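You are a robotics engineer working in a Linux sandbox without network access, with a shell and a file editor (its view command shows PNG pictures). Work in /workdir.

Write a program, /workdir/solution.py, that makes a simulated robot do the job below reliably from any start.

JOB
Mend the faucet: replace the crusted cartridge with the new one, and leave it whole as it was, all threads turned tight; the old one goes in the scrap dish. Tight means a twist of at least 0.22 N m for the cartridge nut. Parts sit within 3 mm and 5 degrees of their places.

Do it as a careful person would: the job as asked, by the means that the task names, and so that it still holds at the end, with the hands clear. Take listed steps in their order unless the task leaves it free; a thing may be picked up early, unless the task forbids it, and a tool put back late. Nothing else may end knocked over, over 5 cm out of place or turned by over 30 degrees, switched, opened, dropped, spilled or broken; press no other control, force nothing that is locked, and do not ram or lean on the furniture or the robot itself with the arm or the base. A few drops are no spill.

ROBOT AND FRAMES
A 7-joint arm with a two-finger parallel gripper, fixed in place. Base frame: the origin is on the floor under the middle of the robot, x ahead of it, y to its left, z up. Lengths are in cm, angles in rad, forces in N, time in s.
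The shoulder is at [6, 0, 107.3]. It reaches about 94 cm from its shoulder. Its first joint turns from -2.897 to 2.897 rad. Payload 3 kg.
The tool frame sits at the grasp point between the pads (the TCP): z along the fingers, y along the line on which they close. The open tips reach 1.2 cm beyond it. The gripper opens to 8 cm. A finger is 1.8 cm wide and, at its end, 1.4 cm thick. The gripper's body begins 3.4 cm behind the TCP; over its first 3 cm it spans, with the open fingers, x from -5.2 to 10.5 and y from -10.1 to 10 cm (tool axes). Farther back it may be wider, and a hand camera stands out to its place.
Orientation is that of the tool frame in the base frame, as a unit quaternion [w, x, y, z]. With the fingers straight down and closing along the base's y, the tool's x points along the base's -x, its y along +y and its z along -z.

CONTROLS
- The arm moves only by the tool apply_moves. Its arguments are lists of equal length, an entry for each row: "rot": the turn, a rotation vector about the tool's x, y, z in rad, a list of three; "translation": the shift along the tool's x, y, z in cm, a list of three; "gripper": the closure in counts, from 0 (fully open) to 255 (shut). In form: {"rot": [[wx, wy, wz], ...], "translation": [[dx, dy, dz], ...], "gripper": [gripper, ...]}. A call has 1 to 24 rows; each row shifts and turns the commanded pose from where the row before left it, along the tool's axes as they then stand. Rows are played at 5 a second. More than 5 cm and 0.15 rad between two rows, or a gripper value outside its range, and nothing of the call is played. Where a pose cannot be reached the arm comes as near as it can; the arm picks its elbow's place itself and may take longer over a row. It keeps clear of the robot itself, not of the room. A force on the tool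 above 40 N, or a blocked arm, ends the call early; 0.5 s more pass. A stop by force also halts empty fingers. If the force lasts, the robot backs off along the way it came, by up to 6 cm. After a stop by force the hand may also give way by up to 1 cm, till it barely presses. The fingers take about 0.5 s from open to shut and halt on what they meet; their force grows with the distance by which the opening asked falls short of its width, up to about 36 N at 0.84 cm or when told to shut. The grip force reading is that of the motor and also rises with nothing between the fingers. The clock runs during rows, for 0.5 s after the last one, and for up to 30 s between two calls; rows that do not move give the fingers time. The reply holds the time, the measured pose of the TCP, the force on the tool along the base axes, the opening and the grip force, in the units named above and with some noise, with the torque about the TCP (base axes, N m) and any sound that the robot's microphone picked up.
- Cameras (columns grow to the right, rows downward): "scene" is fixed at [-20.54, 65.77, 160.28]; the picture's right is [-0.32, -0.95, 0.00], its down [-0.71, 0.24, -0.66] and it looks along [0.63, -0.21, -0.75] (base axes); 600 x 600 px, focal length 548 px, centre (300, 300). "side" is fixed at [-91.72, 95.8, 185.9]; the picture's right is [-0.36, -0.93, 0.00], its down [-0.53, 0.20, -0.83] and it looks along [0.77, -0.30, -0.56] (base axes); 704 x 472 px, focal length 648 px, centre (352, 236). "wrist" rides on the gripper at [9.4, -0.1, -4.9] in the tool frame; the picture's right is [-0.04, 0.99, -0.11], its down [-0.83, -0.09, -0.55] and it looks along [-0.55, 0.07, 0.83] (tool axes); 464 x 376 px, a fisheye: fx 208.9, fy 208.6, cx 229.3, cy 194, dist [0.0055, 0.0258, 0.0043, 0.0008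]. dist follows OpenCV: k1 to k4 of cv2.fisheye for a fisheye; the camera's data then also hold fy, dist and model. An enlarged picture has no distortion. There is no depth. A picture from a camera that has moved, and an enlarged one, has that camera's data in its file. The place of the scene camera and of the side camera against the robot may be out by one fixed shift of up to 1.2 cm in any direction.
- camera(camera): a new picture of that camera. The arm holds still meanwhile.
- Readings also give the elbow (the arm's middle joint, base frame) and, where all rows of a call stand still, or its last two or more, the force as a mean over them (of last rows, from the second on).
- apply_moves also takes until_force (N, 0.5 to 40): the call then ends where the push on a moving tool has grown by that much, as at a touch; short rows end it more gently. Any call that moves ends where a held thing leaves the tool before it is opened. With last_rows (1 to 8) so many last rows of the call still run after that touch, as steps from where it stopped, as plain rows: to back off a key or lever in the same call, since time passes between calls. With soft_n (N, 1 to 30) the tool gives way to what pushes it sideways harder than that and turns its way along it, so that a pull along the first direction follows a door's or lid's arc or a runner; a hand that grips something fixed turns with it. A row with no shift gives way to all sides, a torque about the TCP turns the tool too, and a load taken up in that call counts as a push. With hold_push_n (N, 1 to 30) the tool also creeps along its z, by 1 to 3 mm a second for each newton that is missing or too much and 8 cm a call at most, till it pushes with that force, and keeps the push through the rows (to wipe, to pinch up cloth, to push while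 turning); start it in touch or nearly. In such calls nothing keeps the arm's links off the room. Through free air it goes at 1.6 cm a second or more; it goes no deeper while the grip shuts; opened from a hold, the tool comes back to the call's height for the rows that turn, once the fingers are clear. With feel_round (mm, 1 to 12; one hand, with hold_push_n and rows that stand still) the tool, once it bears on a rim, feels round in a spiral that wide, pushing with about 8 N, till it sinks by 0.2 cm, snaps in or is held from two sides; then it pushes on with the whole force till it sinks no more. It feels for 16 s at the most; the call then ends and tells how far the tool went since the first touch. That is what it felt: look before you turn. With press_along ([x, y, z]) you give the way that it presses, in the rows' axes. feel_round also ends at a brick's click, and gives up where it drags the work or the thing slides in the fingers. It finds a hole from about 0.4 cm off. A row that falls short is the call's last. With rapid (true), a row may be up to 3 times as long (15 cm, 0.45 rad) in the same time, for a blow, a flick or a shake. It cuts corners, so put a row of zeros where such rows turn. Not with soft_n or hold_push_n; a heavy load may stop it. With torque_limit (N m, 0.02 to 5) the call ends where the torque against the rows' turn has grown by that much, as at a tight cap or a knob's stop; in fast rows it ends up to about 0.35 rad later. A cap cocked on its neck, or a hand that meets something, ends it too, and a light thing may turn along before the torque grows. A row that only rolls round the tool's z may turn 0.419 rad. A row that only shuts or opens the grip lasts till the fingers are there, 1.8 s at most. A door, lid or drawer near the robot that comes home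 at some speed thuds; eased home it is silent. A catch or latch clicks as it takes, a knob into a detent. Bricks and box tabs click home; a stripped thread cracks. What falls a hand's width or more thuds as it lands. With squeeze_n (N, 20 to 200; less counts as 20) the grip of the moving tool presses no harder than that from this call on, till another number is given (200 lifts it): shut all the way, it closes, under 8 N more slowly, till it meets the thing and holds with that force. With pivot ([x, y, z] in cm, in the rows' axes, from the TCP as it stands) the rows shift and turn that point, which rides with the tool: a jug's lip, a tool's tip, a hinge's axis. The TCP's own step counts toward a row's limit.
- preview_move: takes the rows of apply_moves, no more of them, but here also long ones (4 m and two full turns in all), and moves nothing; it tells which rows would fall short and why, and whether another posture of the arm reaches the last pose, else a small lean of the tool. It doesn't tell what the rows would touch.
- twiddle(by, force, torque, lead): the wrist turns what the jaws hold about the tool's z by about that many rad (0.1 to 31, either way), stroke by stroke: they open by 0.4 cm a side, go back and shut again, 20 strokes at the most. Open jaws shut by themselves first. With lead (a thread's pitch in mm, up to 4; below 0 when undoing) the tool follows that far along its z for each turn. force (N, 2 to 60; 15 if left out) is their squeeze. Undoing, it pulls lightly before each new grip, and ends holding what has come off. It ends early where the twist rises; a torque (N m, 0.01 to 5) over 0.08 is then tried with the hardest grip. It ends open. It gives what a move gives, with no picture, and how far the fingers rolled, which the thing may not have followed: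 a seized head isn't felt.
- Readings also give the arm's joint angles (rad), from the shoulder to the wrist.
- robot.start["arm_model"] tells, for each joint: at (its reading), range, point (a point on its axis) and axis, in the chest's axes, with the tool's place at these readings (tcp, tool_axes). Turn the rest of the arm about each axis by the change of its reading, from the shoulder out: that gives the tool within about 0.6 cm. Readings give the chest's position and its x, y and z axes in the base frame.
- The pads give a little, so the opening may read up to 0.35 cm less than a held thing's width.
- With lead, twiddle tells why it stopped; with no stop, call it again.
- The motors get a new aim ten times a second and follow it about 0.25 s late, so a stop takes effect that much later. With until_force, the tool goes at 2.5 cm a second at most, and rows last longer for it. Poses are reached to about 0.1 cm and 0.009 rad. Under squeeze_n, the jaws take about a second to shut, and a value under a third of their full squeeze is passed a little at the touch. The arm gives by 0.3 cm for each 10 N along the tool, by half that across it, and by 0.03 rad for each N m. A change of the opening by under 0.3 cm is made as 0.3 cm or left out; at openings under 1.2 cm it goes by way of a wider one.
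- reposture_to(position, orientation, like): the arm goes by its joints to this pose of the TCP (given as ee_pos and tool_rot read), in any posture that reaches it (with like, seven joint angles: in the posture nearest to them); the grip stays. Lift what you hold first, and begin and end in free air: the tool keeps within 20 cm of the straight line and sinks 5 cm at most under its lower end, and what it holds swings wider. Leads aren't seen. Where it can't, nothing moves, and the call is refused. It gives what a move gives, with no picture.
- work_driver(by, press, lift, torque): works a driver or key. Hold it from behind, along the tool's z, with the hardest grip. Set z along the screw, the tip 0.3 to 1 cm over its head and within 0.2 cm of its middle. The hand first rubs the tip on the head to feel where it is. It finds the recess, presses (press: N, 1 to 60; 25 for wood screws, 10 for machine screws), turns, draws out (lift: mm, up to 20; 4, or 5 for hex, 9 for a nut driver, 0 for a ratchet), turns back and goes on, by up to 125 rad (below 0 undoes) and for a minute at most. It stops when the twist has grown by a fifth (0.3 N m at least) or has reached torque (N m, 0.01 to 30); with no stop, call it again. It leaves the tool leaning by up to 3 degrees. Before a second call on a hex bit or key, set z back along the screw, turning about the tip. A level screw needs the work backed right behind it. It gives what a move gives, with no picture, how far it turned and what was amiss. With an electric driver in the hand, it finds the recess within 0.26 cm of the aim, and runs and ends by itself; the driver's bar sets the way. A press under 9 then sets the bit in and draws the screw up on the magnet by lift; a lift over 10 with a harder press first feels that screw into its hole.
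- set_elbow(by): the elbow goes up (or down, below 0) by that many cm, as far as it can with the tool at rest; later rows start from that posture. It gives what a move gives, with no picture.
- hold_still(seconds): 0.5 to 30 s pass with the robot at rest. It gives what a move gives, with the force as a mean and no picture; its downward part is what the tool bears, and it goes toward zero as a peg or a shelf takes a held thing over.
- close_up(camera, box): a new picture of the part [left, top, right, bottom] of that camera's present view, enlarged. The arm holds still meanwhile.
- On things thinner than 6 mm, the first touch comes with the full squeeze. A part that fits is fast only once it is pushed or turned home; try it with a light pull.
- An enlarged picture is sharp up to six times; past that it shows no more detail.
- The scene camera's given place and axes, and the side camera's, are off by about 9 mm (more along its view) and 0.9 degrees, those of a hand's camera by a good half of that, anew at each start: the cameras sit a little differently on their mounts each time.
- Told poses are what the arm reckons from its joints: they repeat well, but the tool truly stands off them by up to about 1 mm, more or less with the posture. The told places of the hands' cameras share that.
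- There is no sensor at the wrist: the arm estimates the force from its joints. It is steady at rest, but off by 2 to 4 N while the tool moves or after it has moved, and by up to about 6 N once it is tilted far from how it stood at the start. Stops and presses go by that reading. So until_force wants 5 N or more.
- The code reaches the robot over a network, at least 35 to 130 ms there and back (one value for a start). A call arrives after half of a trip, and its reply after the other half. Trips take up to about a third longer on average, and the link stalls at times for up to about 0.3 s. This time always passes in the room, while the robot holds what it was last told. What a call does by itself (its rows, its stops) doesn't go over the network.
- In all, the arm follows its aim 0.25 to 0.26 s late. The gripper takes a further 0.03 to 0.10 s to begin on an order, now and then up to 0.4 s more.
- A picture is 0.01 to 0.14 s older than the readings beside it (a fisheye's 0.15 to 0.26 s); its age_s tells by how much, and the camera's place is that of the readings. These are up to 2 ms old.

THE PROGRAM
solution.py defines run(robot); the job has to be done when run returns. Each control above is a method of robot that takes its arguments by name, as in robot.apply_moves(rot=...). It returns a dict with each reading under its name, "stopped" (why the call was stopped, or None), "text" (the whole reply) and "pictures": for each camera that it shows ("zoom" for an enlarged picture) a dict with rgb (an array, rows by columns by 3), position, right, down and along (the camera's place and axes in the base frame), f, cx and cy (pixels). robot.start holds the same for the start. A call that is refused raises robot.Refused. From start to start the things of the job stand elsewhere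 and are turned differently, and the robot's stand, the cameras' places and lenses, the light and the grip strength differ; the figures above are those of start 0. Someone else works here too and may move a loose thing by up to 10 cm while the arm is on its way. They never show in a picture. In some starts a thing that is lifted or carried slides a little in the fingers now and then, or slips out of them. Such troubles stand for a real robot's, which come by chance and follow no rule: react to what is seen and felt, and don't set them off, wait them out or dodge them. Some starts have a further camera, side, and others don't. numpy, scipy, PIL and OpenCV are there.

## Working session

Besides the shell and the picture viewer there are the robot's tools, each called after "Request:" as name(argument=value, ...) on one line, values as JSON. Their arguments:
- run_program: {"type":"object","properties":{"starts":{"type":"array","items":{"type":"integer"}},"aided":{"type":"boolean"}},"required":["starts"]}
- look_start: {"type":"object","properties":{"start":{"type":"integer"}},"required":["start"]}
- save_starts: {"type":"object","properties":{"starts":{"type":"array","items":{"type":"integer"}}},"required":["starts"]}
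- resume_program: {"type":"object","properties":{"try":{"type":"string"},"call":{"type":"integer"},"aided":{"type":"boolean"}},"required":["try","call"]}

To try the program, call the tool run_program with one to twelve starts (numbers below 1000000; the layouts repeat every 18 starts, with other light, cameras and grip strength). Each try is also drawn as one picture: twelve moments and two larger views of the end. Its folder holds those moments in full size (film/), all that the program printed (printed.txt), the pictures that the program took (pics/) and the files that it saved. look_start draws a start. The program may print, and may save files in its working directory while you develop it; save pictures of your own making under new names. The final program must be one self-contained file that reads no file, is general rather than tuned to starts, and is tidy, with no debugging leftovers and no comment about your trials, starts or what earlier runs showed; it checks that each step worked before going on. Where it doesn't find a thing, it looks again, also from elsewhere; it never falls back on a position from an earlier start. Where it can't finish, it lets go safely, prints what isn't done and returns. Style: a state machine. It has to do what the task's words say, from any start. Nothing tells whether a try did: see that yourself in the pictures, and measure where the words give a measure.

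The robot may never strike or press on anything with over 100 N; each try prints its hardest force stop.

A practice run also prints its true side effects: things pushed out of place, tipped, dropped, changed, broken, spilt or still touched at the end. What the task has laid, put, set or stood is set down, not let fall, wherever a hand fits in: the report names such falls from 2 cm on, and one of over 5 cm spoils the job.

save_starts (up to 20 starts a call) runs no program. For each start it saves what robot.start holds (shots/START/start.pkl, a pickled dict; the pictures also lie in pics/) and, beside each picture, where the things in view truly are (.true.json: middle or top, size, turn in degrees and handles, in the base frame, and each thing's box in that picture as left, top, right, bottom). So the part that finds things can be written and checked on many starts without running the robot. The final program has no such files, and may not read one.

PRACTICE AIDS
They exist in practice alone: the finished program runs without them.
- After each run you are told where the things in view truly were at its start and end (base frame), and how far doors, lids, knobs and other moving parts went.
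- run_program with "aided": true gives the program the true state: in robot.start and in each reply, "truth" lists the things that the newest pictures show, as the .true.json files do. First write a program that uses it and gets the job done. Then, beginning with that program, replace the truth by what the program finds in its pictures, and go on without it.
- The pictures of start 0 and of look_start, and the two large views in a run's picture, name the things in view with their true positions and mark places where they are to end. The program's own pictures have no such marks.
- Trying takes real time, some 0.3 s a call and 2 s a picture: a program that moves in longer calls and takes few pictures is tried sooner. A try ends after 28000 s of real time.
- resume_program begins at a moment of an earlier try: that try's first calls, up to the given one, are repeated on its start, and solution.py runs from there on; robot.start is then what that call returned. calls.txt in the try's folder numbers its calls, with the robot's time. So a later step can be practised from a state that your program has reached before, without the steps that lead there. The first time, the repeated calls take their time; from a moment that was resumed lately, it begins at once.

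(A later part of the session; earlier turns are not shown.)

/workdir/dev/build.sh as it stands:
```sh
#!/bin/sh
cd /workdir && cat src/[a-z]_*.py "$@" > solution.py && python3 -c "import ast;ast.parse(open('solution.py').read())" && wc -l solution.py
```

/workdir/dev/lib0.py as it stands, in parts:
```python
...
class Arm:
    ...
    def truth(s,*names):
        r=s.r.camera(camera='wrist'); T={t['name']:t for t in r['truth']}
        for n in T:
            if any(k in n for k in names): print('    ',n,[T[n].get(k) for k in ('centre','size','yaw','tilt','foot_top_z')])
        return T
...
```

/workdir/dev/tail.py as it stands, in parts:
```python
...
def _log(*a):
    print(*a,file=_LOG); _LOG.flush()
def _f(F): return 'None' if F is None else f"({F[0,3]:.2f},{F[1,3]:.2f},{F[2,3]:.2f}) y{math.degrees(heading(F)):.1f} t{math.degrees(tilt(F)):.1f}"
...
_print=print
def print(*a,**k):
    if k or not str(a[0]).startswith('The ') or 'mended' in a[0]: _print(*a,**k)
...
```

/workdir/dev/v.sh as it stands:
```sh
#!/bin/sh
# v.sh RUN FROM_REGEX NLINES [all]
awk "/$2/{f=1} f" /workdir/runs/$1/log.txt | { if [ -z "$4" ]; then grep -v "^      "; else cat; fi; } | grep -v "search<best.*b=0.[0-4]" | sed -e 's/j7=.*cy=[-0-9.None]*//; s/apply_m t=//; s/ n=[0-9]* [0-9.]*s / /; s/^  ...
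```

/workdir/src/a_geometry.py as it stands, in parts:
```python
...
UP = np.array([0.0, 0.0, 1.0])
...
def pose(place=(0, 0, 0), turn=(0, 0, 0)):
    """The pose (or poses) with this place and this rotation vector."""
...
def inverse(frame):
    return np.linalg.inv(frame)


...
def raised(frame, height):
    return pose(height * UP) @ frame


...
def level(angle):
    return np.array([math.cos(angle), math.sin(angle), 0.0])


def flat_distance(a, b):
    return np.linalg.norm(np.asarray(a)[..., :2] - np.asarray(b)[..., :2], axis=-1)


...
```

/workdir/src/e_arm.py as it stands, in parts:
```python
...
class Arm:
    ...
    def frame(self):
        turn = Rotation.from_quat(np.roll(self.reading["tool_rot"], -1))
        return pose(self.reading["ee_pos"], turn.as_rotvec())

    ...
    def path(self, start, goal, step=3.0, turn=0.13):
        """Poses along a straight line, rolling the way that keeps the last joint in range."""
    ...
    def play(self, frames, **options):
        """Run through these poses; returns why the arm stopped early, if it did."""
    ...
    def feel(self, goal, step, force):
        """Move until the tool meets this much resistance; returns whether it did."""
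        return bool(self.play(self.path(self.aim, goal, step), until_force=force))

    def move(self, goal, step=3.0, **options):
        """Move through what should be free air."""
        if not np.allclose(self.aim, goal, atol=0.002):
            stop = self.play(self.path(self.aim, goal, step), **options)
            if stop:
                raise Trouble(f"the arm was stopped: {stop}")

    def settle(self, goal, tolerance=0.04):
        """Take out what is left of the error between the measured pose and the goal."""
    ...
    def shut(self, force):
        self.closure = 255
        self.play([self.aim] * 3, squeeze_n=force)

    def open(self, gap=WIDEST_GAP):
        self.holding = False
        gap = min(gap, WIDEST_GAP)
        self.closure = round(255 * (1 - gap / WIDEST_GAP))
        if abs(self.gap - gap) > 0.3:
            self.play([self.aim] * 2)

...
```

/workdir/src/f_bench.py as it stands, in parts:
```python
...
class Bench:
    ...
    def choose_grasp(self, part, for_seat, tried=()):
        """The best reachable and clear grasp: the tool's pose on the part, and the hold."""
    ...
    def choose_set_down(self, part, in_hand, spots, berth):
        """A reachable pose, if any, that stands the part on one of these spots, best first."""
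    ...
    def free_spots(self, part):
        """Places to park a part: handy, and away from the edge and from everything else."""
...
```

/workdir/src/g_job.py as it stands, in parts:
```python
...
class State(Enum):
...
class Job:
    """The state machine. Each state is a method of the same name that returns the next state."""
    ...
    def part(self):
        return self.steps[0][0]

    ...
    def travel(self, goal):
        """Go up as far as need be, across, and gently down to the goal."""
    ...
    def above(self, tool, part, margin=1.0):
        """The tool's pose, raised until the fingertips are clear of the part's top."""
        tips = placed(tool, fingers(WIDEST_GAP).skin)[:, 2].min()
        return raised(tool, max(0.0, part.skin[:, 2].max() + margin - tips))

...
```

```bash
cd /workdir && tail -32 runs/049_start129/log.txt | sed -e 's/j7=.*cy=[-0-9.None]*//; s/apply_m t=//' | cut -c1-150; grep -h "^CYC" runs/049_*/log.txt | awk '{k=sprintf("%.1f",$4); n[k]++; g[k]+=$8-$7; if($9>3||$9<-3)b[k]++} END{for(k in n) printf "%s n=%d pen=%.2f big=%d\n",k,n[k],g[k]/n[k],b[k]}' | sort | paste - - -; grep -h "above 40\|force on the tool was\|40 N" runs/049_start3/log.txt | head -5 | cut -c1-200
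```

```text
      135 233.7 n=2  p=[30.4, 71.64, 86.61] F=[-0.1, 0.9, -1.0] gap=4.6    
      136 235.0 n=3 {'squeeze_n': 36} p=[30.31, 71.57, 86.6] F=[-2.0, -2.8, -0.9] gap=3.91    
      137 236.6 n=2  p=[30.32, 71.57, 86.61] F=[0.0, 1.1, -1.7] gap=4.6    
CYC grip 0 2.25 1 36 3.91 4.0 -0.2
      138 237.6 n=2  p=[30.4, 71.63, 86.62] F=[-0.1, 1.0, -0.1] gap=4.6    
      139 238.9 n=3 {'squeeze_n': 28} p=[30.32, 71.55, 86.6] F=[-2.1, -2.8, 0.1] gap=3.91    
      140 241.5 n=10  p=[30.34, 71.57, 87.09] F=[-3.7, -7.9, -0.9] gap=3.91    
      141 244.1 n=12 {'until_force': 20} p=[30.3, 71.61, 86.92] F=[-3.6, -9.8, -2.5] gap=3.88    stopped in row 10: the force on the tool changed by a
      142 247.8 n=15 {'until_force': 29} p=[30.3, 71.6, 86.91] F=[-2.4, -7.7, -3.3] gap=3.88    stopped in row 15: the force on the tool changed by as
      143 251.9 n=17 {'until_force': 36} p=[30.3, 71.61, 86.91] F=[-2.3, -7.7, -2.7] gap=3.91    stopped in row 17: the force on the tool changed by a
      144 252.6 n=1  p=[30.3, 71.61, 86.91] F=[-3.6, -7.1, 0.1] gap=3.91    
      145 254.6 n=2  p=[30.3, 71.62, 86.93] F=[0.5, 1.4, -0.4] gap=4.6    
CYC pop 0 2.25 0 28 3.91 4.0 -0.7
      146 255.6 n=2  p=[30.43, 71.62, 86.99] F=[0.2, 1.5, -0.3] gap=4.6    
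      147 257.0 n=3 {'squeeze_n': 28} p=[30.36, 71.55, 86.97] F=[-2.1, -2.0, 0.3] gap=3.91    
      148 258.6 n=2  p=[30.36, 71.55, 86.97] F=[-0.3, 1.7, -0.2] gap=4.6    
CYC grip 0 2.64 0 28 3.91 4.0 0.2
      149 259.8 n=3  p=[30.36, 71.6, 85.7] F=[1.1, 1.1, 0.4] gap=4.6    
      150 261.3 n=3 {'squeeze_n': 28} p=[30.32, 71.56, 85.7] F=[-0.8, -2.3, 1.5] gap=3.99    
      151 262.9 n=2  p=[30.32, 71.56, 85.71] F=[1.1, 1.2, 0.9] gap=4.6    
CYC grip 0 1.31 0 28 3.99 4.0 -0.1
      152 264.3 n=4  p=[30.44, 71.57, 87.09] F=[1.3, -0.1, -1.2] gap=4.6    
      153 265.6 n=3 {'squeeze_n': 36} p=[30.41, 71.53, 87.07] F=[0.2, -5.4, 0.4] gap=3.88    
      154 268.2 n=10  p=[30.37, 71.55, 87.32] F=[-0.2, -7.4, -4.4] gap=3.88    
      155 270.7 n=12 {'until_force': 20} p=[30.36, 71.55, 87.31] F=[-0.5, -8.0, -5.5] gap=3.88    stopped in row 9: the force on the tool changed by a
      156 274.1 n=14 {'until_force': 29} p=[30.29, 71.57, 86.95] F=[-2.1, -10.0, -3.6] gap=3.88    stopped in row 14: the force on the tool changed by
      157 277.5 n=14 {'until_force': 36} p=[30.29, 71.58, 86.94] F=[-8.6, -20.0, 26.6] gap=3.88    
GIVE_UP n=157 lever (30.34,71.50,84.46) y-40.9 t0.0 TRUE (30.36,71.50,84.3) y-41.0 t0
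WITHDRAW n=157 lever (30.34,71.50,84.46) y-40.9 t0.0 TRUE (30.36,71.50,84.3) y-41.0 t0
      158 279.5 n=2  p=[30.29, 71.58, 86.95] F=[0.8, 1.9, 0.0] gap=7.94    
      159 282.1 n=10  p=[30.41, 71.67, 104.35] F=[0.0, 1.0, -1.3] gap=7.94    
  !! Trouble('the arm fell short')
1.1 n=5 pen=0.04 big=0	1.2 n=21 pen=0.01 big=1	1.3 n=23 pen=0.02 big=0
1.4 n=42 pen=0.02 big=1	1.5 n=28 pen=0.02 big=0	1.6 n=29 pen=0.02 big=0
1.7 n=29 pen=0.03 big=0	1.8 n=28 pen=0.03 big=0	1.9 n=46 pen=0.04 big=0
2.0 n=32 pen=0.03 big=0	2.1 n=32 pen=0.08 big=0	2.2 n=34 pen=0.08 big=0
2.3 n=25 pen=0.08 big=0	2.4 n=27 pen=0.08 big=0	2.5 n=23 pen=0.08 big=0
2.6 n=31 pen=0.09 big=0	2.7 n=27 pen=0.09 big=0	2.8 n=22 pen=0.10 big=0
2.9 n=12 pen=0.09 big=0	3.1 n=1 pen=0.11 big=0	
      90 apply_m t=154.8 n=3 {'squeeze_n': 36} p=[30.38, 71.49, 86.05] F=[1.6, -1.9, 0.2] gap=3.93 j7=-1.129 j3=0.161 cy=-160.0   stopped in row 1: the force on the tool passed its limit at 40 N (the 
```

```bash
cd /workdir && for f in runs/049_*/log.txt; do awk '/passed its limit/{s=s" "$5$6; n++} /^CYC/{if(n)print $0,"|",s; s="";n=0}' $f; done | sort -k4 -n | cut -c1-110; grep -h "passed its limit" runs/04[48]_*/log.txt runs/036*/log.txt | cut -c1-150
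```

```text
CYC grip 0 1.2 0 36 4.01 4.02 -0.2 |  {'squeeze_n':36}
CYC pop 0 1.38 18 36 3.96 3.97 -0.9 |  {'until_force':36}
CYC pop 0 1.38 2 28 3.95 4.0 -0.3 |  {'until_force':36}
CYC grip 0 1.43 0 36 4.03 4.06 0.7 |  {'squeeze_n':36}
CYC pop 0 1.46 0 28 3.99 3.97 -1.8 |  {'until_force':36}
CYC pop 0 1.47 0 28 3.99 3.97 0.9 |  {'until_force':36}
CYC pop 0 1.5 -19 36 4.0 4.0 -0.3 |  {'until_force':36}
CYC grip 0 1.52 0 36 4.06 4.06 0.0 |  {'squeeze_n':36}
CYC pop 0 1.56 0 36 4.01 4.02 -0.6 |  {'until_force':36}
CYC grip 0 1.82 0 28 3.98 4.02 -0.3 |  {'squeeze_n':28}
CYC grip 0 1.93 7 36 3.96 4.0 0.0 |  {'squeeze_n':36}
CYC pop 0 1.96 0 36 3.93 3.97 -1.4 |  {'squeeze_n':36}
CYC pop 0 1.99 -12 36 4.99 4.06 0.7 |  {'squeeze_n':36}
CYC pop 0 2.0 15 36 3.89 3.97 0.4 |  {'until_force':36}
CYC pop 0 2.15 18 28 3.89 3.97 1.7 |  {'until_force':36}
CYC pop 0 2.16 0 28 3.93 3.97 0.7 |  {'until_force':36}
CYC pop 0 2.19 6 28 3.92 4.0 1.6 |  {'until_force':36}
CYC pop 0 2.26 6 28 4.0 4.06 -0.3 |  {'until_force':36}
CYC pop 0 2.29 -7 28 3.97 4.06 1.0 |  {'until_force':36}
CYC pop 0 2.37 19 28 4.0 4.06 -2.5 |  {'until_force':36}
CYC pop 0 2.53 5 28 3.92 4.0 -0.1 |  {'until_force':29}
CYC pop 0 2.58 19 28 4.0 4.06 -0.4 |  {'until_force':36}
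CYC pop 0 2.59 -15 28 3.97 4.06 -0.2 |  {'until_force':36}
CYC pop 0 2.62 0 28 3.97 4.06 1.4 |  {'until_force':36}
CYC pop 0 2.87 0 36 3.97 4.06 -0.1 |  {'until_force':36}
CYC pop 0 2.88 7 28 3.91 4.02 -1.6 |  {'until_force':36}
      278 apply_m t=635.4 n=20 {'until_force': 29} p=[34.15, 54.32, 84.08] F=[0.6, 0.0, 1.2] gap=5.25 j7=0.597 j3=0.166 cy=-45.0 snap  stopped in row 
      193 apply_m t=408.0 n=3 {'squeeze_n': 30} p=[26.06, 63.52, 84.25] F=[-0.6, -1.9, -0.3] gap=0.81 j7=0.106 j3=-0.171 cy=-29.0   stopped in row 1: 
      470 apply_m t=920.3 n=20 {'until_force': 29} p=[30.32, 71.56, 83.52] F=[-1.5, -1.6, -1.2] gap=5.36 j7=1.616 j3=0.0 cy=-41.0 snap  stopped in row
      42 apply_m t=67.7 n=3 {'squeeze_n': 28} p=[61.56, 36.81, 86.07] F=[-0.2, 1.1, -0.5] gap=3.9 j7=-1.218 j3=0.024 bias=0.02   stopped in row 1: the
      158 twiddle t=394.8 n=0 {'by': -28, 'lead': -1.5, 'force': 30} p=[31.71, 72.41, 84.12] F=[4.2, 9.0, -1.9] gap=4.41 j7=-2.138 j3=0.578 bias=0.25 
```

```bash
cd /workdir && python3 - <<'EOF'
import glob,collections,re
C=collections.defaultdict(list)
for f in glob.glob('runs/049_*/log.txt'):
    n=0;snap=False;pop=False
    for l in open(f):
        if 'until_force' in l and "'until_force': 10" not in l: n+=1; snap|='snap' in l
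        if ' pop ' in l and not l.startswith('CYC'): pop=True
        if l.startswith('CYC'):
            p=l.split()
            if p[1]=='pop': C[round(float(p[3])*5)/5].append((str(n) if snap else 'X') if pop else 'n')
            n=0;snap=False;pop=False
for k in sorted(C): print(k,''.join(sorted(C[k])))
EOF
grep -B7 "CYC pop 0 2.59 -15" runs/049_*/log.txt -h | sed -e 's/j7=.*cy=[-0-9.None]*//; s/apply_m t=//' | cut -c1-150
```

```text
1.2 1111112222222223
1.4 11111111122222222222222Xnnnnn
1.6 1111111111112222222222222222nnnnn
1.8 1111111122222222222223n
2.0 111111111111111111122222222222222222nnn
2.2 111112222222222222Xnnnnnnnnnnnn
2.4 1111111112222222nnnnn
2.6 111122222222222222nnnnnnn
2.8 1111111112222222nnnnnnnn
3.0 2n
      224 361.6 n=3 {'squeeze_n': 28} p=[26.58, 61.04, 86.81] F=[-0.1, 0.6, -2.0] gap=3.97    
      225 364.2 n=10  p=[26.59, 61.03, 87.01] F=[-0.7, 0.8, -3.4] gap=3.94    
      226 366.4 n=12 {'until_force': 20} p=[26.59, 61.03, 87.0] F=[-0.8, 0.7, -1.8] gap=3.94    stopped in row 8: the force on the tool changed by as 
      227 369.1 n=14 {'until_force': 29} p=[26.59, 61.03, 87.0] F=[-0.9, -0.5, 0.8] gap=3.94    stopped in row 10: the force on the tool changed by as
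      228 372.5 n=16 {'until_force': 36} p=[26.58, 61.04, 86.99] F=[-2.0, -2.9, 2.3] gap=3.94    stopped in row 13: the force on the tool passed its l
      229 373.3 n=1  p=[26.57, 61.03, 86.99] F=[-1.5, 3.9, 0.9] gap=3.94    
      230 374.3 n=2  p=[26.61, 60.95, 86.87] F=[-0.3, 0.8, -2.6] gap=4.65    
CYC pop 0 2.59 -15 28 3.97 4.06 -0.2
```

```bash
cd /workdir && cat > dev/x5.py <<'EOF'

# ==== experiment: lever cling by grip ====
_rng=np.random.default_rng()
def _tf(j):
    t=j.robot.truth['faucet lever']; c=np.array(t['centre']); y=math.radians(t['yaw'])
    c=c-(t['size'][0]-t['size'][1])/2*level(y)
    return pose((c[0],c[1],t['foot_top_z'][0]),y*UP),t['tilt']
def _next(j):
    a,b=j.arm,j.bench; part=b.lever; w=4.2*b.size; n=k=0
    grasp,_=b.choose_grasp(part,False); base=part.frame@grasp
    j.travel(j.above(base,part)); a.open(w+2)
    park=b.choose_set_down(part,inverse(grasp),b.free_spots(part),6)@inverse(grasp)
    while _t.time()-_T0<800:
        fr,tl=_tf(j); on=fr[2,3]>b.height+5
        if tl>3 or (not on and flat_distance(fr[:3,3],park[:3,3])>5): _print('lever left',_f(fr)); break
        if not on: fr[2,3]=b.height
        h=_rng.uniform(1.4,2.9); g=raised(grasp,(h-1.65)*b.size); tool=fr@g
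        a.play([*a.path(a.aim,raised(tool,3),2),*a.path(raised(tool,3),tool,1.5),tool])
        a.open(w+.45); a.shut(28); spike=int(bool(a.reading['stopped'])); g0=a.reading['finger_gap']; ht=(a.frame[2,3]-_tf(j)[0][2,3])/b.size
        down=park@pose(turn=_rng.uniform(-.3,.3)*UP)@g
        if on: a.move(raised(tool,1.6),.15)
        up=raised(tool,6); over=raised(down,up[2,3]-down[2,3])
        a.play([*a.path(a.aim,up,1.5),*a.path(up,over,2),*a.path(over,raised(down,.6),1.5)])
        g1=a.reading['finger_gap']
        a.feel(raised(down,-1),.15,6); g2=a.reading['finger_gap']
        a.open(w+2.4); a.move(raised(down,3),1.5)
        cl=_tf(j)[0][2,3]>b.height+1; n+=1; k+=cl
        _log('CYC','seat' if on else 'bench',int(cl),round(ht,2),spike,round(w,2),g0,g1,g2)
        if cl:
            sgn=np.sign((inverse(a.frame)@_tf(j)[0])[1,3]); _log('  REL',np.round((inverse(a.frame)@_tf(j)[0])[:3,3],2),_tf(j)[1])
            for x in np.arange(2.0,.3,-.4): a.open(w+x)
            a.shut(20); _log('  pinched',a.reading['finger_gap'])
            if a.gap<3: continue
            t2=part.seat@inverse(_tf(j)[0])@a.frame; hi=raised(t2,5)
            a.move(raised(a.aim,hi[2,3]-a.aim[2,3]),1.5); a.move(hi,2); a.settle(raised(t2,2.5)); a.feel(raised(t2,-.6),.15,6); t2=a.frame
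            a.open(w+.6); side=t2@pose((0,sgn*.3,0)); a.move(side,.3); _log('  STRIP side',np.round(np.array(a.reading['force'])@t2[:3,:3],1))
            for d in (2.2,-2.2):
                s=a.feel(side@pose((d,0,0)),.2,25); _log('  STRIP slid',s,np.round((inverse(side)@a.frame)[:3,3],2),np.round(np.array(a.reading['force'])@t2[:3,:3],1))
                if not s: break
            a.open(w+2.4); _log('  STRIP opened',np.round(np.array(a.reading['force'])@t2[:3,:3],1))
            a.move(raised(a.aim,3),.5); _log('  STRIP result',round(_tf(j)[0][2,3]-part.seat[2,3],2))
            if _tf(j)[0][2,3]>part.seat[2,3]+1: _print('still clings'); break
    _print('clings',k,'of',n)
    return State.END
Job.next_step=_next
ATTEMPTS=0
def print(*a,**k):
    if k or not str(a[0]).startswith('Not'): _print(*a,**k)
EOF
dev/build.sh dev/tail.py dev/x5.py
```

```text
1932 solution.py
```

Request:
run_program(starts=[128,114,3,132,110,112,119,120], aided=true)

```text
start 128: the program ran to its end; ended at 1161 s after 708 calls; force stops 0; side effects: faucet lever is still touched; picture: runs/050_start128/film.png
truly, at the start (base frame, cm): new cartridge middle [17.5, 71.1, 77.7], turned 33.0 degrees; faucet shroud middle [48.3, 56.5, 82.5], turned -47.0 degrees; faucet lever middle [50.7, 53.9, 85.7], turned -47.0 degrees; faucet scrap top [71.0, 30.5, 74.8], turned -8.0 degrees
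truly, at the end (base frame, cm): new cartridge middle [17.5, 71.1, 77.7], turned 33.0 degrees; faucet shroud middle [48.3, 56.5, 82.5], turned -47.0 degrees; faucet lever middle [51.2, 51.3, 90.6], turned -46.0 degrees; crusted cartridge middle [48.1, 56.3, 83.0], turned -48.0 degrees; faucet scrap top [71.0, 30.5, 74.8], turned -8.0 degrees; leaflet middle [59.5, 74.2, 86.7], turned -55.0 degrees; scrap dish middle [71.0, 30.5, 75.8], turned -8.0 degrees
still clings
clings 2 of 91
calls 708 pics 9 real 764

start 114: the program ran to its end; ended at 1270 s after 786 calls; force stops 0; side effects: none; picture: runs/050_start114/film.png
truly, at the start (base frame, cm): new cartridge middle [14.5, 71.7, 77.5], turned 7.0 degrees; faucet shroud middle [26.6, 61.0, 82.4], turned -37.0 degrees; faucet lever middle [29.4, 58.9, 85.7], turned -37.0 degrees; faucet scrap top [39.8, 35.2, 74.6], turned -49.0 degrees; scrap dish middle [39.8, 35.2, 75.7], turned -49.0 degrees
truly, at the end (base frame, cm): new cartridge middle [14.5, 71.7, 77.5], turned 7.0 degrees; faucet shroud middle [26.6, 61.0, 82.4], turned -37.0 degrees; faucet lever middle [4.6, 66.8, 75.6], turned -29.0 degrees; crusted cartridge middle [26.5, 60.9, 82.9], turned -37.0 degrees; faucet scrap top [39.8, 35.2, 74.6], turned -49.0 degrees; leaflet middle [41.5, 77.3, 87.3], turned -39.0 degrees
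clings 0 of 107
calls 786 pics 9 real 804

start 3: the program ran to its end; ended at 375 s after 228 calls; force stops 0; side effects: faucet lever is still touched; picture: runs/050_start3/film.png
truly, at the start (base frame, cm): new cartridge middle [18.2, 78.4, 77.6], turned -160.0 degrees; faucet shroud middle [30.4, 71.5, 82.4], turned -41.0 degrees; faucet lever middle [33.0, 69.2, 85.6], turned -41.0 degrees; faucet scrap top [46.6, 47.6, 74.8], turned -25.0 degrees; scrap dish middle [46.6, 47.6, 75.8], turned -25.0 degrees
truly, at the end (base frame, cm): new cartridge middle [18.2, 78.4, 77.6], turned -160.0 degrees; faucet shroud middle [30.4, 71.5, 82.4], turned -41.0 degrees; faucet lever middle [33.6, 70.1, 88.8], turned -41.0 degrees; crusted cartridge middle [30.3, 71.4, 82.9], turned -41.0 degrees; faucet scrap top [46.6, 47.6, 74.8], turned -25.0 degrees; scrap dish middle [46.6, 47.6, 75.8], turned -25.0 degrees; leaflet middle [60.5, 86.7, 88.2], turned -56.0 degrees
still clings
clings 1 of 24
calls 228 pics 9 real 265

start 132: the program ran to its end; ended at 1260 s after 767 calls; force stops 0; side effects: faucet lever is still touched; picture: runs/050_start132/film.png
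truly, at the start (base frame, cm): new cartridge middle [14.6, 71.7, 77.5], turned 7.0 degrees; faucet shroud middle [26.6, 61.0, 82.4], turned -37.0 degrees; faucet lever middle [29.4, 58.8, 85.7], turned -37.0 degrees; faucet scrap top [39.8, 35.2, 74.6], turned -49.0 degrees
truly, at the end (base frame, cm): new cartridge middle [14.6, 71.7, 77.5], turned 7.0 degrees; cartridge nut middle [26.6, 61.0, 82.4], turned -37.0 degrees; faucet shroud middle [26.6, 61.0, 82.4], turned -37.0 degrees; faucet lever middle [30.0, 59.8, 88.7], turned -37.0 degrees; crusted cartridge middle [26.5, 60.9, 82.9], turned -37.0 degrees; faucet scrap top [39.8, 35.2, 74.6], turned -49.0 degrees; leaflet middle [41.5, 77.3, 87.3], turned -39.0 degrees; scrap dish middle [39.8, 35.2, 75.7], turned -49.0 degrees
still clings
clings 2 of 98
calls 767 pics 9 real 825

start 110: the program ran to its end; ended at 1258 s after 772 calls; force stops 0; side effects: none; picture: runs/050_start110/film.png
truly, at the start (base frame, cm): new cartridge middle [17.5, 71.1, 77.7], turned 33.0 degrees; faucet shroud middle [48.3, 56.5, 82.5], turned -47.0 degrees; faucet lever middle [50.7, 53.9, 85.7], turned -47.0 degrees; faucet scrap top [71.0, 30.5, 74.8], turned -8.0 degrees
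truly, at the end (base frame, cm): new cartridge middle [17.5, 71.1, 77.7], turned 33.0 degrees; faucet shroud middle [48.3, 56.5, 82.5], turned -47.0 degrees; faucet lever middle [32.9, 58.7, 75.8], turned -53.0 degrees; faucet scrap top [71.0, 30.5, 74.8], turned -8.0 degrees; leaflet middle [59.5, 74.2, 86.7], turned -55.0 degrees
clings 1 of 102
calls 772 pics 9 real 800

start 112: the program ran to its end; ended at 1259 s after 774 calls; force stops 0; side effects: none; picture: runs/050_start112/film.png
truly, at the start (base frame, cm): new cartridge middle [9.5, 64.8, 76.5], turned 90.0 degrees; faucet shroud middle [20.8, 52.5, 81.3], turned -36.0 degrees; faucet lever middle [23.6, 50.5, 84.5], turned -36.0 degrees; faucet scrap top [33.2, 29.5, 73.7], turned -47.0 degrees; scrap dish middle [33.2, 29.5, 74.7], turned -47.0 degrees; leaflet middle [41.5, 63.3, 86.6], turned -19.0 degrees
truly, at the end (base frame, cm): new cartridge middle [9.5, 64.8, 76.5], turned 90.0 degrees; faucet shroud middle [20.8, 52.5, 81.3], turned -36.0 degrees; faucet lever middle [-1.1, 55.9, 74.6], turned -30.0 degrees; faucet scrap top [33.2, 29.5, 73.7], turned -47.0 degrees
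clings 1 of 102
calls 774 pics 9 real 806

start 119: the program ran to its end; ended at 224 s after 132 calls; force stops 1, the hardest at 44 N; side effects: none; picture: runs/050_start119/film.png
truly, at the start (base frame, cm): new cartridge middle [44.5, 75.4, 78.0], turned 2.0 degrees; faucet shroud middle [61.6, 36.8, 82.7], turned -76.0 degrees; faucet lever middle [62.4, 33.4, 85.9], turned -76.0 degrees; faucet scrap top [57.8, 6.1, 75.3], turned -57.0 degrees
truly, at the end (base frame, cm): new cartridge middle [44.5, 75.4, 78.0], turned 2.0 degrees; faucet shroud middle [61.6, 36.8, 82.7], turned -76.0 degrees; faucet lever middle [62.4, 33.4, 86.0], turned -76.0 degrees; faucet scrap top [57.8, 6.1, 75.3], turned -57.0 degrees; leaflet middle [98.0, 39.6, 87.4], turned -72.0 degrees; scrap dish middle [57.8, 6.1, 76.4], turned -57.0 degrees
next_step (lever): the arm was stopped: stopped in row 3: the force on the tool passed its limit at 44 N (the readings are from after the stop); the commanded pose is now the measured one
calls 132 pics 9 real 168

start 120: the program ran to its end; ended at 222 s after 132 calls; force stops 0; side effects: faucet lever is still touched; picture: runs/050_start120/film.png
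truly, at the start (base frame, cm): new cartridge middle [9.1, 58.3, 78.1], turned 6.0 degrees; faucet shroud middle [34.1, 54.3, 82.9], turned -45.0 degrees; faucet lever middle [36.6, 51.8, 86.2], turned -45.0 degrees; faucet scrap top [57.4, 32.4, 75.2], turned -59.0 degrees
truly, at the end (base frame, cm): new cartridge middle [9.1, 58.3, 78.1], turned 6.0 degrees; faucet shroud middle [34.1, 54.3, 82.9], turned -45.0 degrees; faucet lever middle [37.2, 49.2, 90.8], turned -45.0 degrees; crusted cartridge middle [34.0, 54.2, 83.4], turned -45.0 degrees; faucet scrap top [57.4, 32.4, 75.2], turned -59.0 degrees; leaflet middle [47.9, 73.8, 88.4], turned -58.0 degrees; scrap dish middle [57.4, 32.4, 76.3], turned -59.0 degrees
still clings
clings 1 of 11
calls 132 pics 9 real 162
```

```bash
cd /workdir && grep -h "^CYC" runs/050_*/log.txt | awk '{k=sprintf("%.1f",$4); n[k]++; c[k]+=$3; s[k]+=$5} END{for(k in n) printf "%s cling %d/%d spikes %d\n",k,c[k],n[k],s[k]}' | sort | paste - - -; grep -h "^CYC [a-z]* 1\|^  STRIP\|^  REL\|pinched" runs/050_*/log.txt | cut -c1-150
```

```text
1.3 cling 0/1 spikes 0	1.4 cling 1/21 spikes 0	1.5 cling 1/29 spikes 0
1.6 cling 7/38 spikes 0	1.7 cling 0/36 spikes 0	1.8 cling 0/31 spikes 0
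1.9 cling 0/30 spikes 0	2.0 cling 0/40 spikes 0	2.1 cling 0/31 spikes 0
2.2 cling 0/35 spikes 0	2.3 cling 0/30 spikes 0	2.4 cling 0/42 spikes 0
2.5 cling 0/32 spikes 0	2.6 cling 0/45 spikes 0	2.7 cling 0/35 spikes 0
2.8 cling 0/43 spikes 0	2.9 cling 0/21 spikes 0	3.0 cling 0/6 spikes 0
CYC bench 1 1.59 0 4.01 4.0 4.0 4.0
  REL [-0.04  1.22  1.55] 1
  pinched 4.0
  STRIP side [ 1.  -9.3 -1.9]
  STRIP slid True [ 0.23 -0.4  -0.15] [-1.7 -5.8  0.6]
  STRIP slid True [-0.14 -0.37 -0.14] [ 0.4 -6.9  0.7]
  STRIP opened [-1.7 -1.5 -1.6]
  STRIP result 0.03
CYC bench 1 1.57 0 3.99 3.98 3.96 3.96
  REL [0.15 1.18 1.48] 1
  pinched 3.96
  STRIP side [1.4 0.7 1.1]
  STRIP slid False [ 2.06 -0.02  0.04] [ 0.6 -0.3 -0.4]
  STRIP opened [ 0.6 -0.4 -0.4]
  STRIP result 0.06
CYC bench 1 1.5 0 3.9 3.83 3.83 3.83
  REL [-0.04  1.26  1.39] 2
  pinched 3.85
  STRIP side [ -1.2 -15.4  -0.9]
  STRIP slid True [ 0.13 -0.42 -0.15] [-2.8 -8.5  2.6]
  STRIP slid True [ 0.01 -0.41 -0.16] [ 1.4 -5.5  0.6]
  STRIP opened [ -2.6 -24.7   4.5]
CYC bench 1 1.58 0 4.0 3.99 3.99 3.99
  REL [-0.06  1.21  1.51] 1
  pinched 3.99
  STRIP side [ 1.1 -0.4 -1.1]
  STRIP slid False [ 2.23  0.02 -0.05] [ 0.4  0.4 -0.8]
  STRIP opened [ 0.1 -0.5  0.8]
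  STRIP result 4.63
CYC bench 1 1.62 0 4.01 3.98 3.98 3.98
  REL [0.01 1.25 1.56] 1
  pinched 4.01
  STRIP side [ -1.3 -11.2   3.5]
  STRIP slid True [ 0.12 -0.31 -0.21] [-2.2 -4.   2.5]
  STRIP slid True [-0.19 -0.31 -0.19] [ 0.6 -2.5  2. ]
  STRIP opened [ 0.5 -0.2  0.3]
  STRIP result 0.05
CYC bench 1 1.64 0 4.01 3.98 3.98 3.98
  REL [0.04 1.21 1.47] 1
  pinched 3.98
  STRIP side [ 1.2 -0.3  1.9]
  STRIP slid False [ 2.3  -0.02 -0.  ] [-0.6  0.2  0.7]
  STRIP opened [-0.5  0.2  1.2]
  STRIP result 4.75
CYC bench 1 1.61 0 4.05 4.06 4.06 4.06
  REL [0.01 1.17 1.56] 0
  pinched 4.06
  STRIP side [ -0.1 -15.2   3.7]
  STRIP slid False [ 2.15  0.07 -0.02] [-0.4 -1.5  1.9]
  STRIP opened [-0.4 -1.5  1.8]
  STRIP result 0.08
CYC bench 1 1.6 0 4.05 4.0 4.0 4.0
  REL [ 0.   -1.18  1.57] 1
  pinched 4.03
  STRIP side [ 1.8 13.7 -4. ]
  STRIP slid True [ 0.04  0.56 -0.03] [-0.8  1.5 -0.7]
  STRIP slid True [-0.03  0.55 -0.  ] [3.1 3.  0.5]
  STRIP opened [ 4.2 23.7 -4.6]
  STRIP result 2.98
CYC bench 1 1.45 0 3.97 3.89 3.89 3.93
  REL [ 0.13 -1.23  1.36] 2
  pinched 3.93
  STRIP side [ 6.2 15.9 -5.6]
  STRIP slid True [ 0.08  0.6  -0.03] [-0.7  3.3 -0.2]
  STRIP slid True [-0.01  0.57 -0.06] [ 2.8  7.3 -2.2]
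  STRIP opened [ 8.  26.9 -6.4]
  STRIP result 3.19
```

```bash
cd /workdir && dev/v.sh 048_start133 "TEST" 400 all | awk '/^VERIFY/{f=1} f' | head -16; echo; awk '/TEST/{n++} n==3' runs/048_start129/log.txt | awk '/^VERIFY/{f=1} f' | sed -e 's/j7=.*cy=[-0-9.None]*//; s/apply_m t=//; s/^ *//' | head -14 | cut -c1-135; echo;  dev/v.sh 048_start132 "TEST" 400 all | awk '/^VERIFY/{f=1} f' | head -14; echo; awk '/TEST/{n++} n==2' runs/048_start134/log.txt | awk '/^VERIFY/{f=1} f' | sed -e 's/j7=.*cy=[-0-9.None]*//; s/apply_m t=//; s/^ *//' | head -14 | cut -c1-135
```

```text
VERIFY n=83 lever (9.96,52.55,75.48) y177.0 t89.9 TRUE (6.40,51.40,72.2) y177.0 t90
APPROACH n=83 lever (9.96,52.55,75.48) y177.0 t89.9 TRUE (6.40,51.40,72.2) y177.0 t90
84 144.3 n=24  p=[9.74, 51.11, 93.39] F=[-1.4, 3.1, 1.3] gap=8.0    
85 145.4 n=2  p=[9.94, 51.07, 93.36] F=[-1.2, 2.2, -0.3] gap=8.0    
86 146.8 n=4  p=[9.87, 50.95, 86.16] F=[0.3, 2.5, 1.2] gap=8.0    
87 149.8 n=10 {'until_force': 10} p=[9.79, 50.95, 80.22] F=[0.2, 0.9, 3.1] gap=8.0    
confirm pic18 b=0.72 (9.93,52.57,75.48) y177.3 t89.9 TRUE (6.40,51.40,72.2) y177.0 t90
90 152.3 n=2  p=[9.79, 50.94, 80.23] F=[0.3, 0.6, 2.8] gap=6.4    
91 155.1 n=12 {'until_force': 8} p=[9.83, 51.03, 76.85] F=[-0.8, 1.5, 1.8] gap=6.4    stopped in row 11: the force on the tool changed 
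!! Trouble("the arm was stopped: stopped in row 11: the force on the tool changed by as much as was asked; the commanded pose now lies 
SEEK n=91 lever (9.93,52.57,75.48) y177.3 t89.9 TRUE (6.40,51.30,72.2) y178.0 t91
92 156.3 n=2  p=[9.82, 50.93, 76.87] F=[-0.5, 1.3, 1.7] gap=8.0    
93 158.3 n=7  p=[9.78, 50.95, 81.88] F=[0.4, 1.8, -0.5] gap=8.0    
94 160.1 n=6  p=[9.74, 51.01, 99.46] F=[-1.4, 1.2, -0.4] gap=8.0    
95 161.1 n=1  p=[9.76, 51.03, 101.41] F=[-0.7, 2.6, 0.0] gap=8.0    
96 164.1 n=12  p=[-8.15, 51.11, 101.38] F=[1.4, 0.9, 2.0] gap=8.0    

VERIFY n=527 lever (34.94,59.67,74.51) y-16.8 t0.5 TRUE (34.95,59.72,74.4) y-17.0 t0
APPROACH n=527 lever (34.94,59.67,74.51) y-16.8 t0.5 TRUE (34.95,59.72,74.4) y-17.0 t0
528 set_elb t=1010.8 n=0 {'by': 20} p=[35.56, 65.85, 94.45] F=[1.4, 0.0, -0.2] gap=8.02    
529 1016.2 n=24  p=[34.99, 60.42, 94.44] F=[0.4, 1.1, -0.3] gap=8.02    
530 1017.4 n=3  p=[34.91, 59.62, 94.4] F=[1.2, -0.3, -1.6] gap=8.02    
531 1018.9 n=5  p=[34.94, 59.79, 85.69] F=[1.1, 1.0, 0.5] gap=8.02    
532 1021.9 n=10 {'until_force': 10} p=[34.93, 59.76, 79.6] F=[1.5, 1.8, -0.6] gap=8.02    
search<confirm pic93 b=0.75 (34.93,59.67,74.51) y-17.9 t0.5 n=4 0.2s TRUE (34.95,59.72,74.4) y-17.0 t0
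535 1024.6 n=2  p=[34.93, 59.74, 79.59] F=[1.4, 1.7, -0.5] gap=6.38    
536 1025.4 n=1  p=[34.97, 59.73, 79.61] F=[1.8, 1.9, -0.9] gap=6.38    
537 1027.4 n=9 {'until_force': 8} p=[34.93, 59.62, 77.61] F=[1.0, -0.1, 0.2] gap=6.42    stopped in row 7: the force on the tool change
!! Trouble("the arm was stopped: stopped in row 7: the force on the tool changed by as much as was asked; the commanded pose now lies o
SEEK n=537 lever (34.93,59.67,74.51) y-17.9 t0.5 TRUE (38.20,58.70,72.6) y-17.0 t14
538 1028.6 n=2  p=[34.88, 59.67, 77.62] F=[1.1, 0.4, -0.1] gap=8.02    

VERIFY n=83 lever (9.51,73.66,76.30) y138.6 t90.3 TRUE (5.90,75.00,73.0) y139.0 t90
APPROACH n=83 lever (9.51,73.66,76.30) y138.6 t90.3 TRUE (5.90,75.00,73.0) y139.0 t90
84 set_elb t=138.9 n=0 {'by': 20} p=[7.89, 73.77, 87.06] F=[0.3, 0.0, 0.1] gap=8.0    
85 144.5 n=24  p=[8.92, 73.24, 87.11] F=[-0.8, 0.7, -0.9] gap=8.0    
86 145.4 n=2  p=[9.04, 73.14, 87.12] F=[0.9, 1.2, -2.0] gap=8.0    
87 148.4 n=11 {'until_force': 10} p=[8.98, 73.15, 80.93] F=[0.2, 0.1, -1.6] gap=8.0    
confirm pic18 b=0.80 (9.45,73.60,76.30) y139.1 t90.3 TRUE (5.90,75.00,73.0) y139.0 t90
90 151.2 n=2  p=[8.96, 73.14, 80.91] F=[0.2, -0.1, -1.4] gap=6.51    
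91 153.3 n=12 {'until_force': 8} p=[9.01, 73.23, 79.09] F=[0.9, 1.3, -0.8] gap=6.51    stopped in row 8: the force on the tool changed 
!! Trouble("the arm was stopped: stopped in row 8: the force on the tool changed by as much as was asked; the commanded pose now lies o
SEEK n=91 lever (9.45,73.60,76.30) y139.1 t90.3 TRUE (5.90,75.00,73.0) y139.0 t90
92 154.3 n=2  p=[9.0, 73.14, 79.05] F=[0.1, 0.7, -2.0] gap=8.0    
93 156.3 n=7  p=[8.96, 73.12, 84.01] F=[0.6, 0.2, -1.6] gap=8.0    
94 158.1 n=6  p=[9.11, 73.06, 100.24] F=[0.3, 0.9, -1.8] gap=8.0    

VERIFY n=282 cartridge nut (35.46,40.12,75.46) y1.3 t179.8 TRUE (41.10,52.20,86.8) y-130.0 t42
APPROACH n=282 cartridge nut (35.46,40.12,75.46) y1.3 t179.8 TRUE (41.10,52.20,86.8) y-130.0 t42
283 559.0 n=15  p=[35.46, 40.15, 93.2] F=[-0.6, 0.7, 0.3] gap=8.0    
284 560.6 n=5  p=[35.52, 40.13, 83.95] F=[-2.6, 1.9, -0.5] gap=8.0    
285 563.6 n=10 {'until_force': 10} p=[35.52, 40.13, 77.93] F=[-1.6, 1.0, 1.0] gap=8.0    
search<confirm pic50 b=0.80 (35.47,40.12,75.46) y1.3 t179.8 n=4 0.2s TRUE (41.10,52.20,86.8) y-130.0 t42
288 565.9 n=2  p=[35.53, 40.13, 77.95] F=[-1.7, 0.9, 1.1] gap=7.21    
289 568.4 n=8 {'until_force': 8} p=[35.48, 40.1, 74.9] F=[-3.7, 1.4, 0.7] gap=7.21    stopped in row 8: the force on the tool changed b
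!! Trouble("the arm was stopped: stopped in row 8: the force on the tool changed by as much as was asked; the commanded pose now lies o
SEEK n=289 cartridge nut (35.47,40.12,75.46) y1.3 t179.8 TRUE (41.10,52.20,86.8) y-130.0 t42
290 569.4 n=2  p=[35.48, 40.1, 74.9] F=[-3.7, 1.3, 0.5] gap=8.0    
291 571.4 n=7  p=[35.42, 40.06, 79.88] F=[-2.0, 0.8, 1.0] gap=8.0    
292 573.4 n=7  p=[35.42, 39.99, 99.22] F=[-0.7, 0.9, -0.5] gap=8.0    
293 574.3 n=1  p=[35.47, 40.0, 101.26] F=[-1.9, 0.9, -0.5] gap=8.0    
```

```bash
cd /workdir && dev/v.sh 048_start126 "TEST" 400 | grep -v "^best" | head -42 | cut -c1-125; echo; dev/v.sh 048_start131 "TEST" 400 | grep -v "^best" | head -42 | cut -c1-125
```

```text
!! Dropped('TEST let go')
SEEK n=76 shroud (48.86,45.95,87.60) y-42.2 t0.2 TRUE (52.10,32.70,73.1) y50.0 t90
VERIFY n=105 shroud (53.28,31.56,76.51) y-129.7 t89.9 TRUE (52.10,32.70,73.1) y50.0 t90
APPROACH n=105 shroud (53.28,31.56,76.51) y-129.7 t89.9 TRUE (52.10,32.70,73.1) y50.0 t90
confirm pic22 b=0.73 (53.26,31.61,76.51) y-129.7 t89.9 TRUE (52.10,32.70,73.1) y50.0 t90
confirm pic23 b=0.87 (53.32,31.54,76.51) y-129.7 t89.9 TRUE (52.10,32.70,73.1) y50.0 t90
GRIP n=114 shroud (53.32,31.54,76.51) y-129.7 t89.9 TRUE (52.10,32.70,73.1) y50.0 t90
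LIFT n=116 shroud (53.32,31.54,76.51) y-129.7 t89.9 TRUE (52.10,32.70,73.1) y50.0 t90
inspect_grip pic24 b=0.66 (53.27,31.67,78.59) y-129.7 t89.9 TRUE (52.10,32.70,75.2) y50.0 t90
inspect_grip pic24 b=0.92 (53.33,31.65,78.63) y-129.5 t92.6 TRUE (52.10,32.70,75.2) y50.0 t90
PARK n=119 shroud (53.33,31.65,78.63) y-129.5 t92.6 TRUE (52.10,32.70,75.2) y50.0 t90
RELEASE n=128 shroud (5.34,70.11,74.37) y97.5 t11.8 TRUE (5.80,70.20,73.8) y-15.0 t9
confirm pic26 b=0.41 (4.92,70.22,74.37) y97.5 t11.8 TRUE (5.60,70.30,73.8) y-11.0 t0
SEEK n=132 shroud (4.92,70.22,74.37) y97.5 t11.8 TRUE (5.60,70.30,73.8) y-11.0 t0
on_a_finger pic27 b=0.28 (5.07,69.84,84.97) y100.2 t19.5 TRUE (5.60,70.30,73.8) y-11.0 t0
VERIFY n=163 shroud (5.55,70.22,73.86) y3.5 t0.4 TRUE (5.60,70.30,73.8) y-11.0 t0
NEXT_STEP n=163 cartridge nut (35.85,55.08,80.84) y-42.4 t0.0 TRUE (36.00,55.20,80.9) y-141.0 t0
APPROACH n=163 cartridge nut (35.85,55.08,80.84) y-42.4 t0.0 TRUE (36.00,55.20,80.9) y-141.0 t0
confirm pic34 b=0.88 (35.82,55.08,80.89) y-42.4 t0.2 TRUE (36.00,55.20,80.9) y-141.0 t0
GRIP n=171 cartridge nut (35.82,55.08,80.89) y-42.4 t0.2 TRUE (36.00,55.20,80.9) y-141.0 t0
UNSCREW n=173 cartridge nut (35.82,55.08,80.89) y-42.4 t0.2 TRUE (36.00,55.20,80.9) y-141.0 t0
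LIFT n=174 cartridge nut (35.82,55.08,80.89) y-42.4 t0.2 TRUE (36.00,55.10,81.8) y54.0 t1
inspect_grip pic35 b=0.76 (35.89,55.27,86.85) y158.4 t1.1 TRUE (35.90,55.10,86.7) y54.0 t1
inspect_grip pic35 b=0.95 (35.88,55.10,86.75) y158.4 t0.9 TRUE (35.90,55.10,86.7) y54.0 t1
PARK n=178 cartridge nut (35.88,55.10,86.75) y158.4 t0.9 TRUE (35.90,55.10,86.7) y54.0 t1
!! Dropped('TEST let go')
SEEK n=189 cartridge nut (46.23,40.21,88.81) y158.6 t1.1 TRUE (44.80,45.20,72.9) y45.0 t69
VERIFY n=219 cartridge nut (45.16,44.16,76.16) y153.3 t68.5 TRUE (44.80,45.20,72.9) y45.0 t69
APPROACH n=219 cartridge nut (45.16,44.16,76.16) y153.3 t68.5 TRUE (44.80,45.20,72.9) y45.0 t69
MAKE_ROOM n=219 cartridge nut (45.16,44.16,76.16) y153.3 t68.5 TRUE (44.80,45.20,72.9) y45.0 t69
DRAG n=219 cartridge nut (45.16,44.16,76.16) y153.3 t68.5 TRUE (44.80,45.20,72.9) y45.0 t69
!! Trouble("the arm was stopped: stopped in row 12: the force on the tool changed by as much as was asked; the commanded pose
SEEK n=224 cartridge nut (45.16,44.16,76.16) y153.3 t68.5 TRUE (44.80,45.20,72.9) y45.0 t69
VERIFY n=251 cartridge nut (45.13,44.15,76.11) y50.5 t68.4 TRUE (44.80,45.20,72.9) y45.0 t69
APPROACH n=251 cartridge nut (45.13,44.15,76.11) y50.5 t68.4 TRUE (44.80,45.20,72.9) y45.0 t69
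MAKE_ROOM n=251 cartridge nut (45.13,44.15,76.11) y50.5 t68.4 TRUE (44.80,45.20,72.9) y45.0 t69
DRAG n=251 cartridge nut (45.13,44.15,76.11) y50.5 t68.4 TRUE (44.80,45.20,72.9) y45.0 t69
SEEK n=258 cartridge nut (46.63,38.41,76.51) y50.8 t68.3 TRUE (47.20,38.80,73.1) y29.0 t103
VERIFY n=317 cartridge nut (6.03,70.30,73.78) y-151.1 t7.7 TRUE (58.60,92.10,-0.2) y52.0 t180
APPROACH n=317 cartridge nut (6.03,70.30,73.78) y-151.1 t7.7 TRUE (58.60,92.10,-0.2) y52.0 t180
GRIP n=322 cartridge nut (6.03,70.30,73.78) y-151.1 t7.7 TRUE (58.60,92.10,-0.2) y52.0 t180
LIFT n=324 cartridge nut (6.03,70.30,73.78) y-151.1 t7.7 TRUE (58.60,92.10,-0.2) y52.0 t180

!! Dropped('TEST let go')
SEEK n=79 shroud (35.79,54.14,88.12) y-50.5 t0.3 TRUE (28.40,61.80,74.5) y136.0 t180
VERIFY n=107 shroud (28.41,61.84,77.92) y-5.3 t179.5 TRUE (28.40,61.80,74.5) y136.0 t180
APPROACH n=107 shroud (28.41,61.84,77.92) y-5.3 t179.5 TRUE (28.40,61.80,74.5) y136.0 t180
confirm pic22 b=0.87 (28.39,61.82,77.92) y-5.3 t179.5 TRUE (28.40,61.80,74.5) y136.0 t180
confirm pic23 b=0.91 (28.37,61.81,77.92) y-5.3 t179.5 TRUE (28.40,61.80,74.5) y136.0 t180
GRIP n=117 shroud (28.37,61.81,77.92) y-5.3 t179.5 TRUE (28.40,61.80,74.5) y136.0 t180
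LIFT n=119 shroud (28.37,61.81,77.92) y-5.3 t179.5 TRUE (28.40,61.80,74.5) y136.0 t180
inspect_grip pic24 b=0.78 (28.41,61.77,79.83) y-5.3 t179.5 TRUE (28.40,61.80,76.5) y136.0 t180
inspect_grip pic24 b=0.62 (28.19,61.35,80.12) y-5.3 t171.7 TRUE (28.40,61.80,76.5) y136.0 t180
PARK n=122 shroud (28.41,61.77,79.83) y-5.3 t179.5 TRUE (28.40,61.80,76.5) y136.0 t180
RELEASE n=130 shroud (67.54,37.20,77.69) y-165.3 t99.1 TRUE (67.40,38.90,74.2) y8.0 t99
confirm pic26 b=0.16 (67.31,36.18,77.69) y-165.3 t99.1 TRUE (70.20,38.70,73.6) y9.0 t90
!! Trouble('it is not where it was')
SEEK n=134 shroud (67.54,37.20,77.69) y-165.3 t99.1 TRUE (70.20,38.70,73.6) y9.0 t90
on_a_finger pic27 b=0.31 (68.30,38.35,90.07) y-167.6 t98.8 TRUE (70.20,38.70,73.6) y9.0 t90
VERIFY n=178 shroud (70.47,36.99,77.12) y-170.9 t89.7 TRUE (70.20,38.70,73.6) y9.0 t90
APPROACH n=178 shroud (70.47,36.99,77.12) y-170.9 t89.7 TRUE (70.20,38.70,73.6) y9.0 t90
confirm pic37 b=0.87 (70.47,36.94,77.12) y-170.9 t89.7 TRUE (70.20,38.70,73.6) y9.0 t90
confirm pic38 b=0.78 (70.48,36.95,77.12) y-170.9 t89.7 TRUE (70.20,38.70,73.6) y9.0 t90
GRIP n=185 shroud (70.48,36.95,77.12) y-170.9 t89.7 TRUE (70.20,38.70,73.6) y9.0 t90
LIFT n=187 shroud (70.48,36.95,77.12) y-170.9 t89.7 TRUE (70.20,38.70,73.6) y9.0 t90
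inspect_grip pic39 b=0.87 (70.51,36.94,79.20) y-170.9 t89.7 TRUE (70.20,38.70,75.7) y9.0 t90
inspect_grip pic39 b=0.89 (70.51,36.95,79.16) y-170.9 t89.5 TRUE (70.20,38.70,75.7) y9.0 t90
PARK n=190 shroud (70.51,36.94,79.20) y-170.9 t89.7 TRUE (70.20,38.70,75.7) y9.0 t90
RELEASE n=197 shroud (66.74,38.58,75.42) y139.1 t21.9 TRUE (67.20,39.00,74.3) y23.0 t22
confirm pic41 b=0.24 (66.88,38.30,75.42) y139.1 t21.9 TRUE (66.10,37.50,74.5) y29.0 t0
!! Trouble('it is not where it was')
SEEK n=201 shroud (66.74,38.58,75.42) y139.1 t21.9 TRUE (66.10,37.50,74.5) y29.0 t0
on_a_finger pic42 b=0.67 (67.93,37.38,85.23) y139.1 t14.2 TRUE (66.10,37.50,74.5) y29.0 t0
!! Trouble("the fingers didn't close on it")
SEEK n=206 shroud (66.74,38.58,75.42) y139.1 t21.9 TRUE (66.10,37.50,74.5) y29.0 t0
VERIFY n=236 shroud (66.13,37.52,74.37) y-6.8 t0.3 TRUE (66.10,37.50,74.5) y29.0 t0
NEXT_STEP n=236 cartridge nut (37.13,64.06,81.56) y-50.5 t0.0 TRUE (37.10,64.00,81.7) y-51.0 t0
APPROACH n=236 cartridge nut (37.13,64.06,81.56) y-50.5 t0.0 TRUE (37.10,64.00,81.7) y-51.0 t0
confirm pic49 b=0.91 (37.10,64.04,81.49) y-50.5 t0.3 TRUE (37.10,64.00,81.7) y-51.0 t0
GRIP n=243 cartridge nut (37.10,64.04,81.49) y-50.5 t0.3 TRUE (37.10,64.00,81.7) y-51.0 t0
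UNSCREW n=245 cartridge nut (37.10,64.04,81.49) y-50.5 t0.3 TRUE (37.10,64.00,81.7) y-51.0 t0
LIFT n=252 cartridge nut (37.10,64.04,81.49) y-50.5 t0.3 TRUE (37.10,64.00,82.6) y135.0 t0
inspect_grip pic50 b=0.92 (37.01,64.02,87.58) y139.8 t0.1 TRUE (37.10,64.00,87.8) y135.0 t0
inspect_grip pic50 b=0.94 (37.02,64.04,87.60) y139.8 t0.4 TRUE (37.10,64.00,87.8) y135.0 t0
PARK n=256 cartridge nut (37.01,64.02,87.58) y139.8 t0.1 TRUE (37.10,64.00,87.8) y135.0 t0
```

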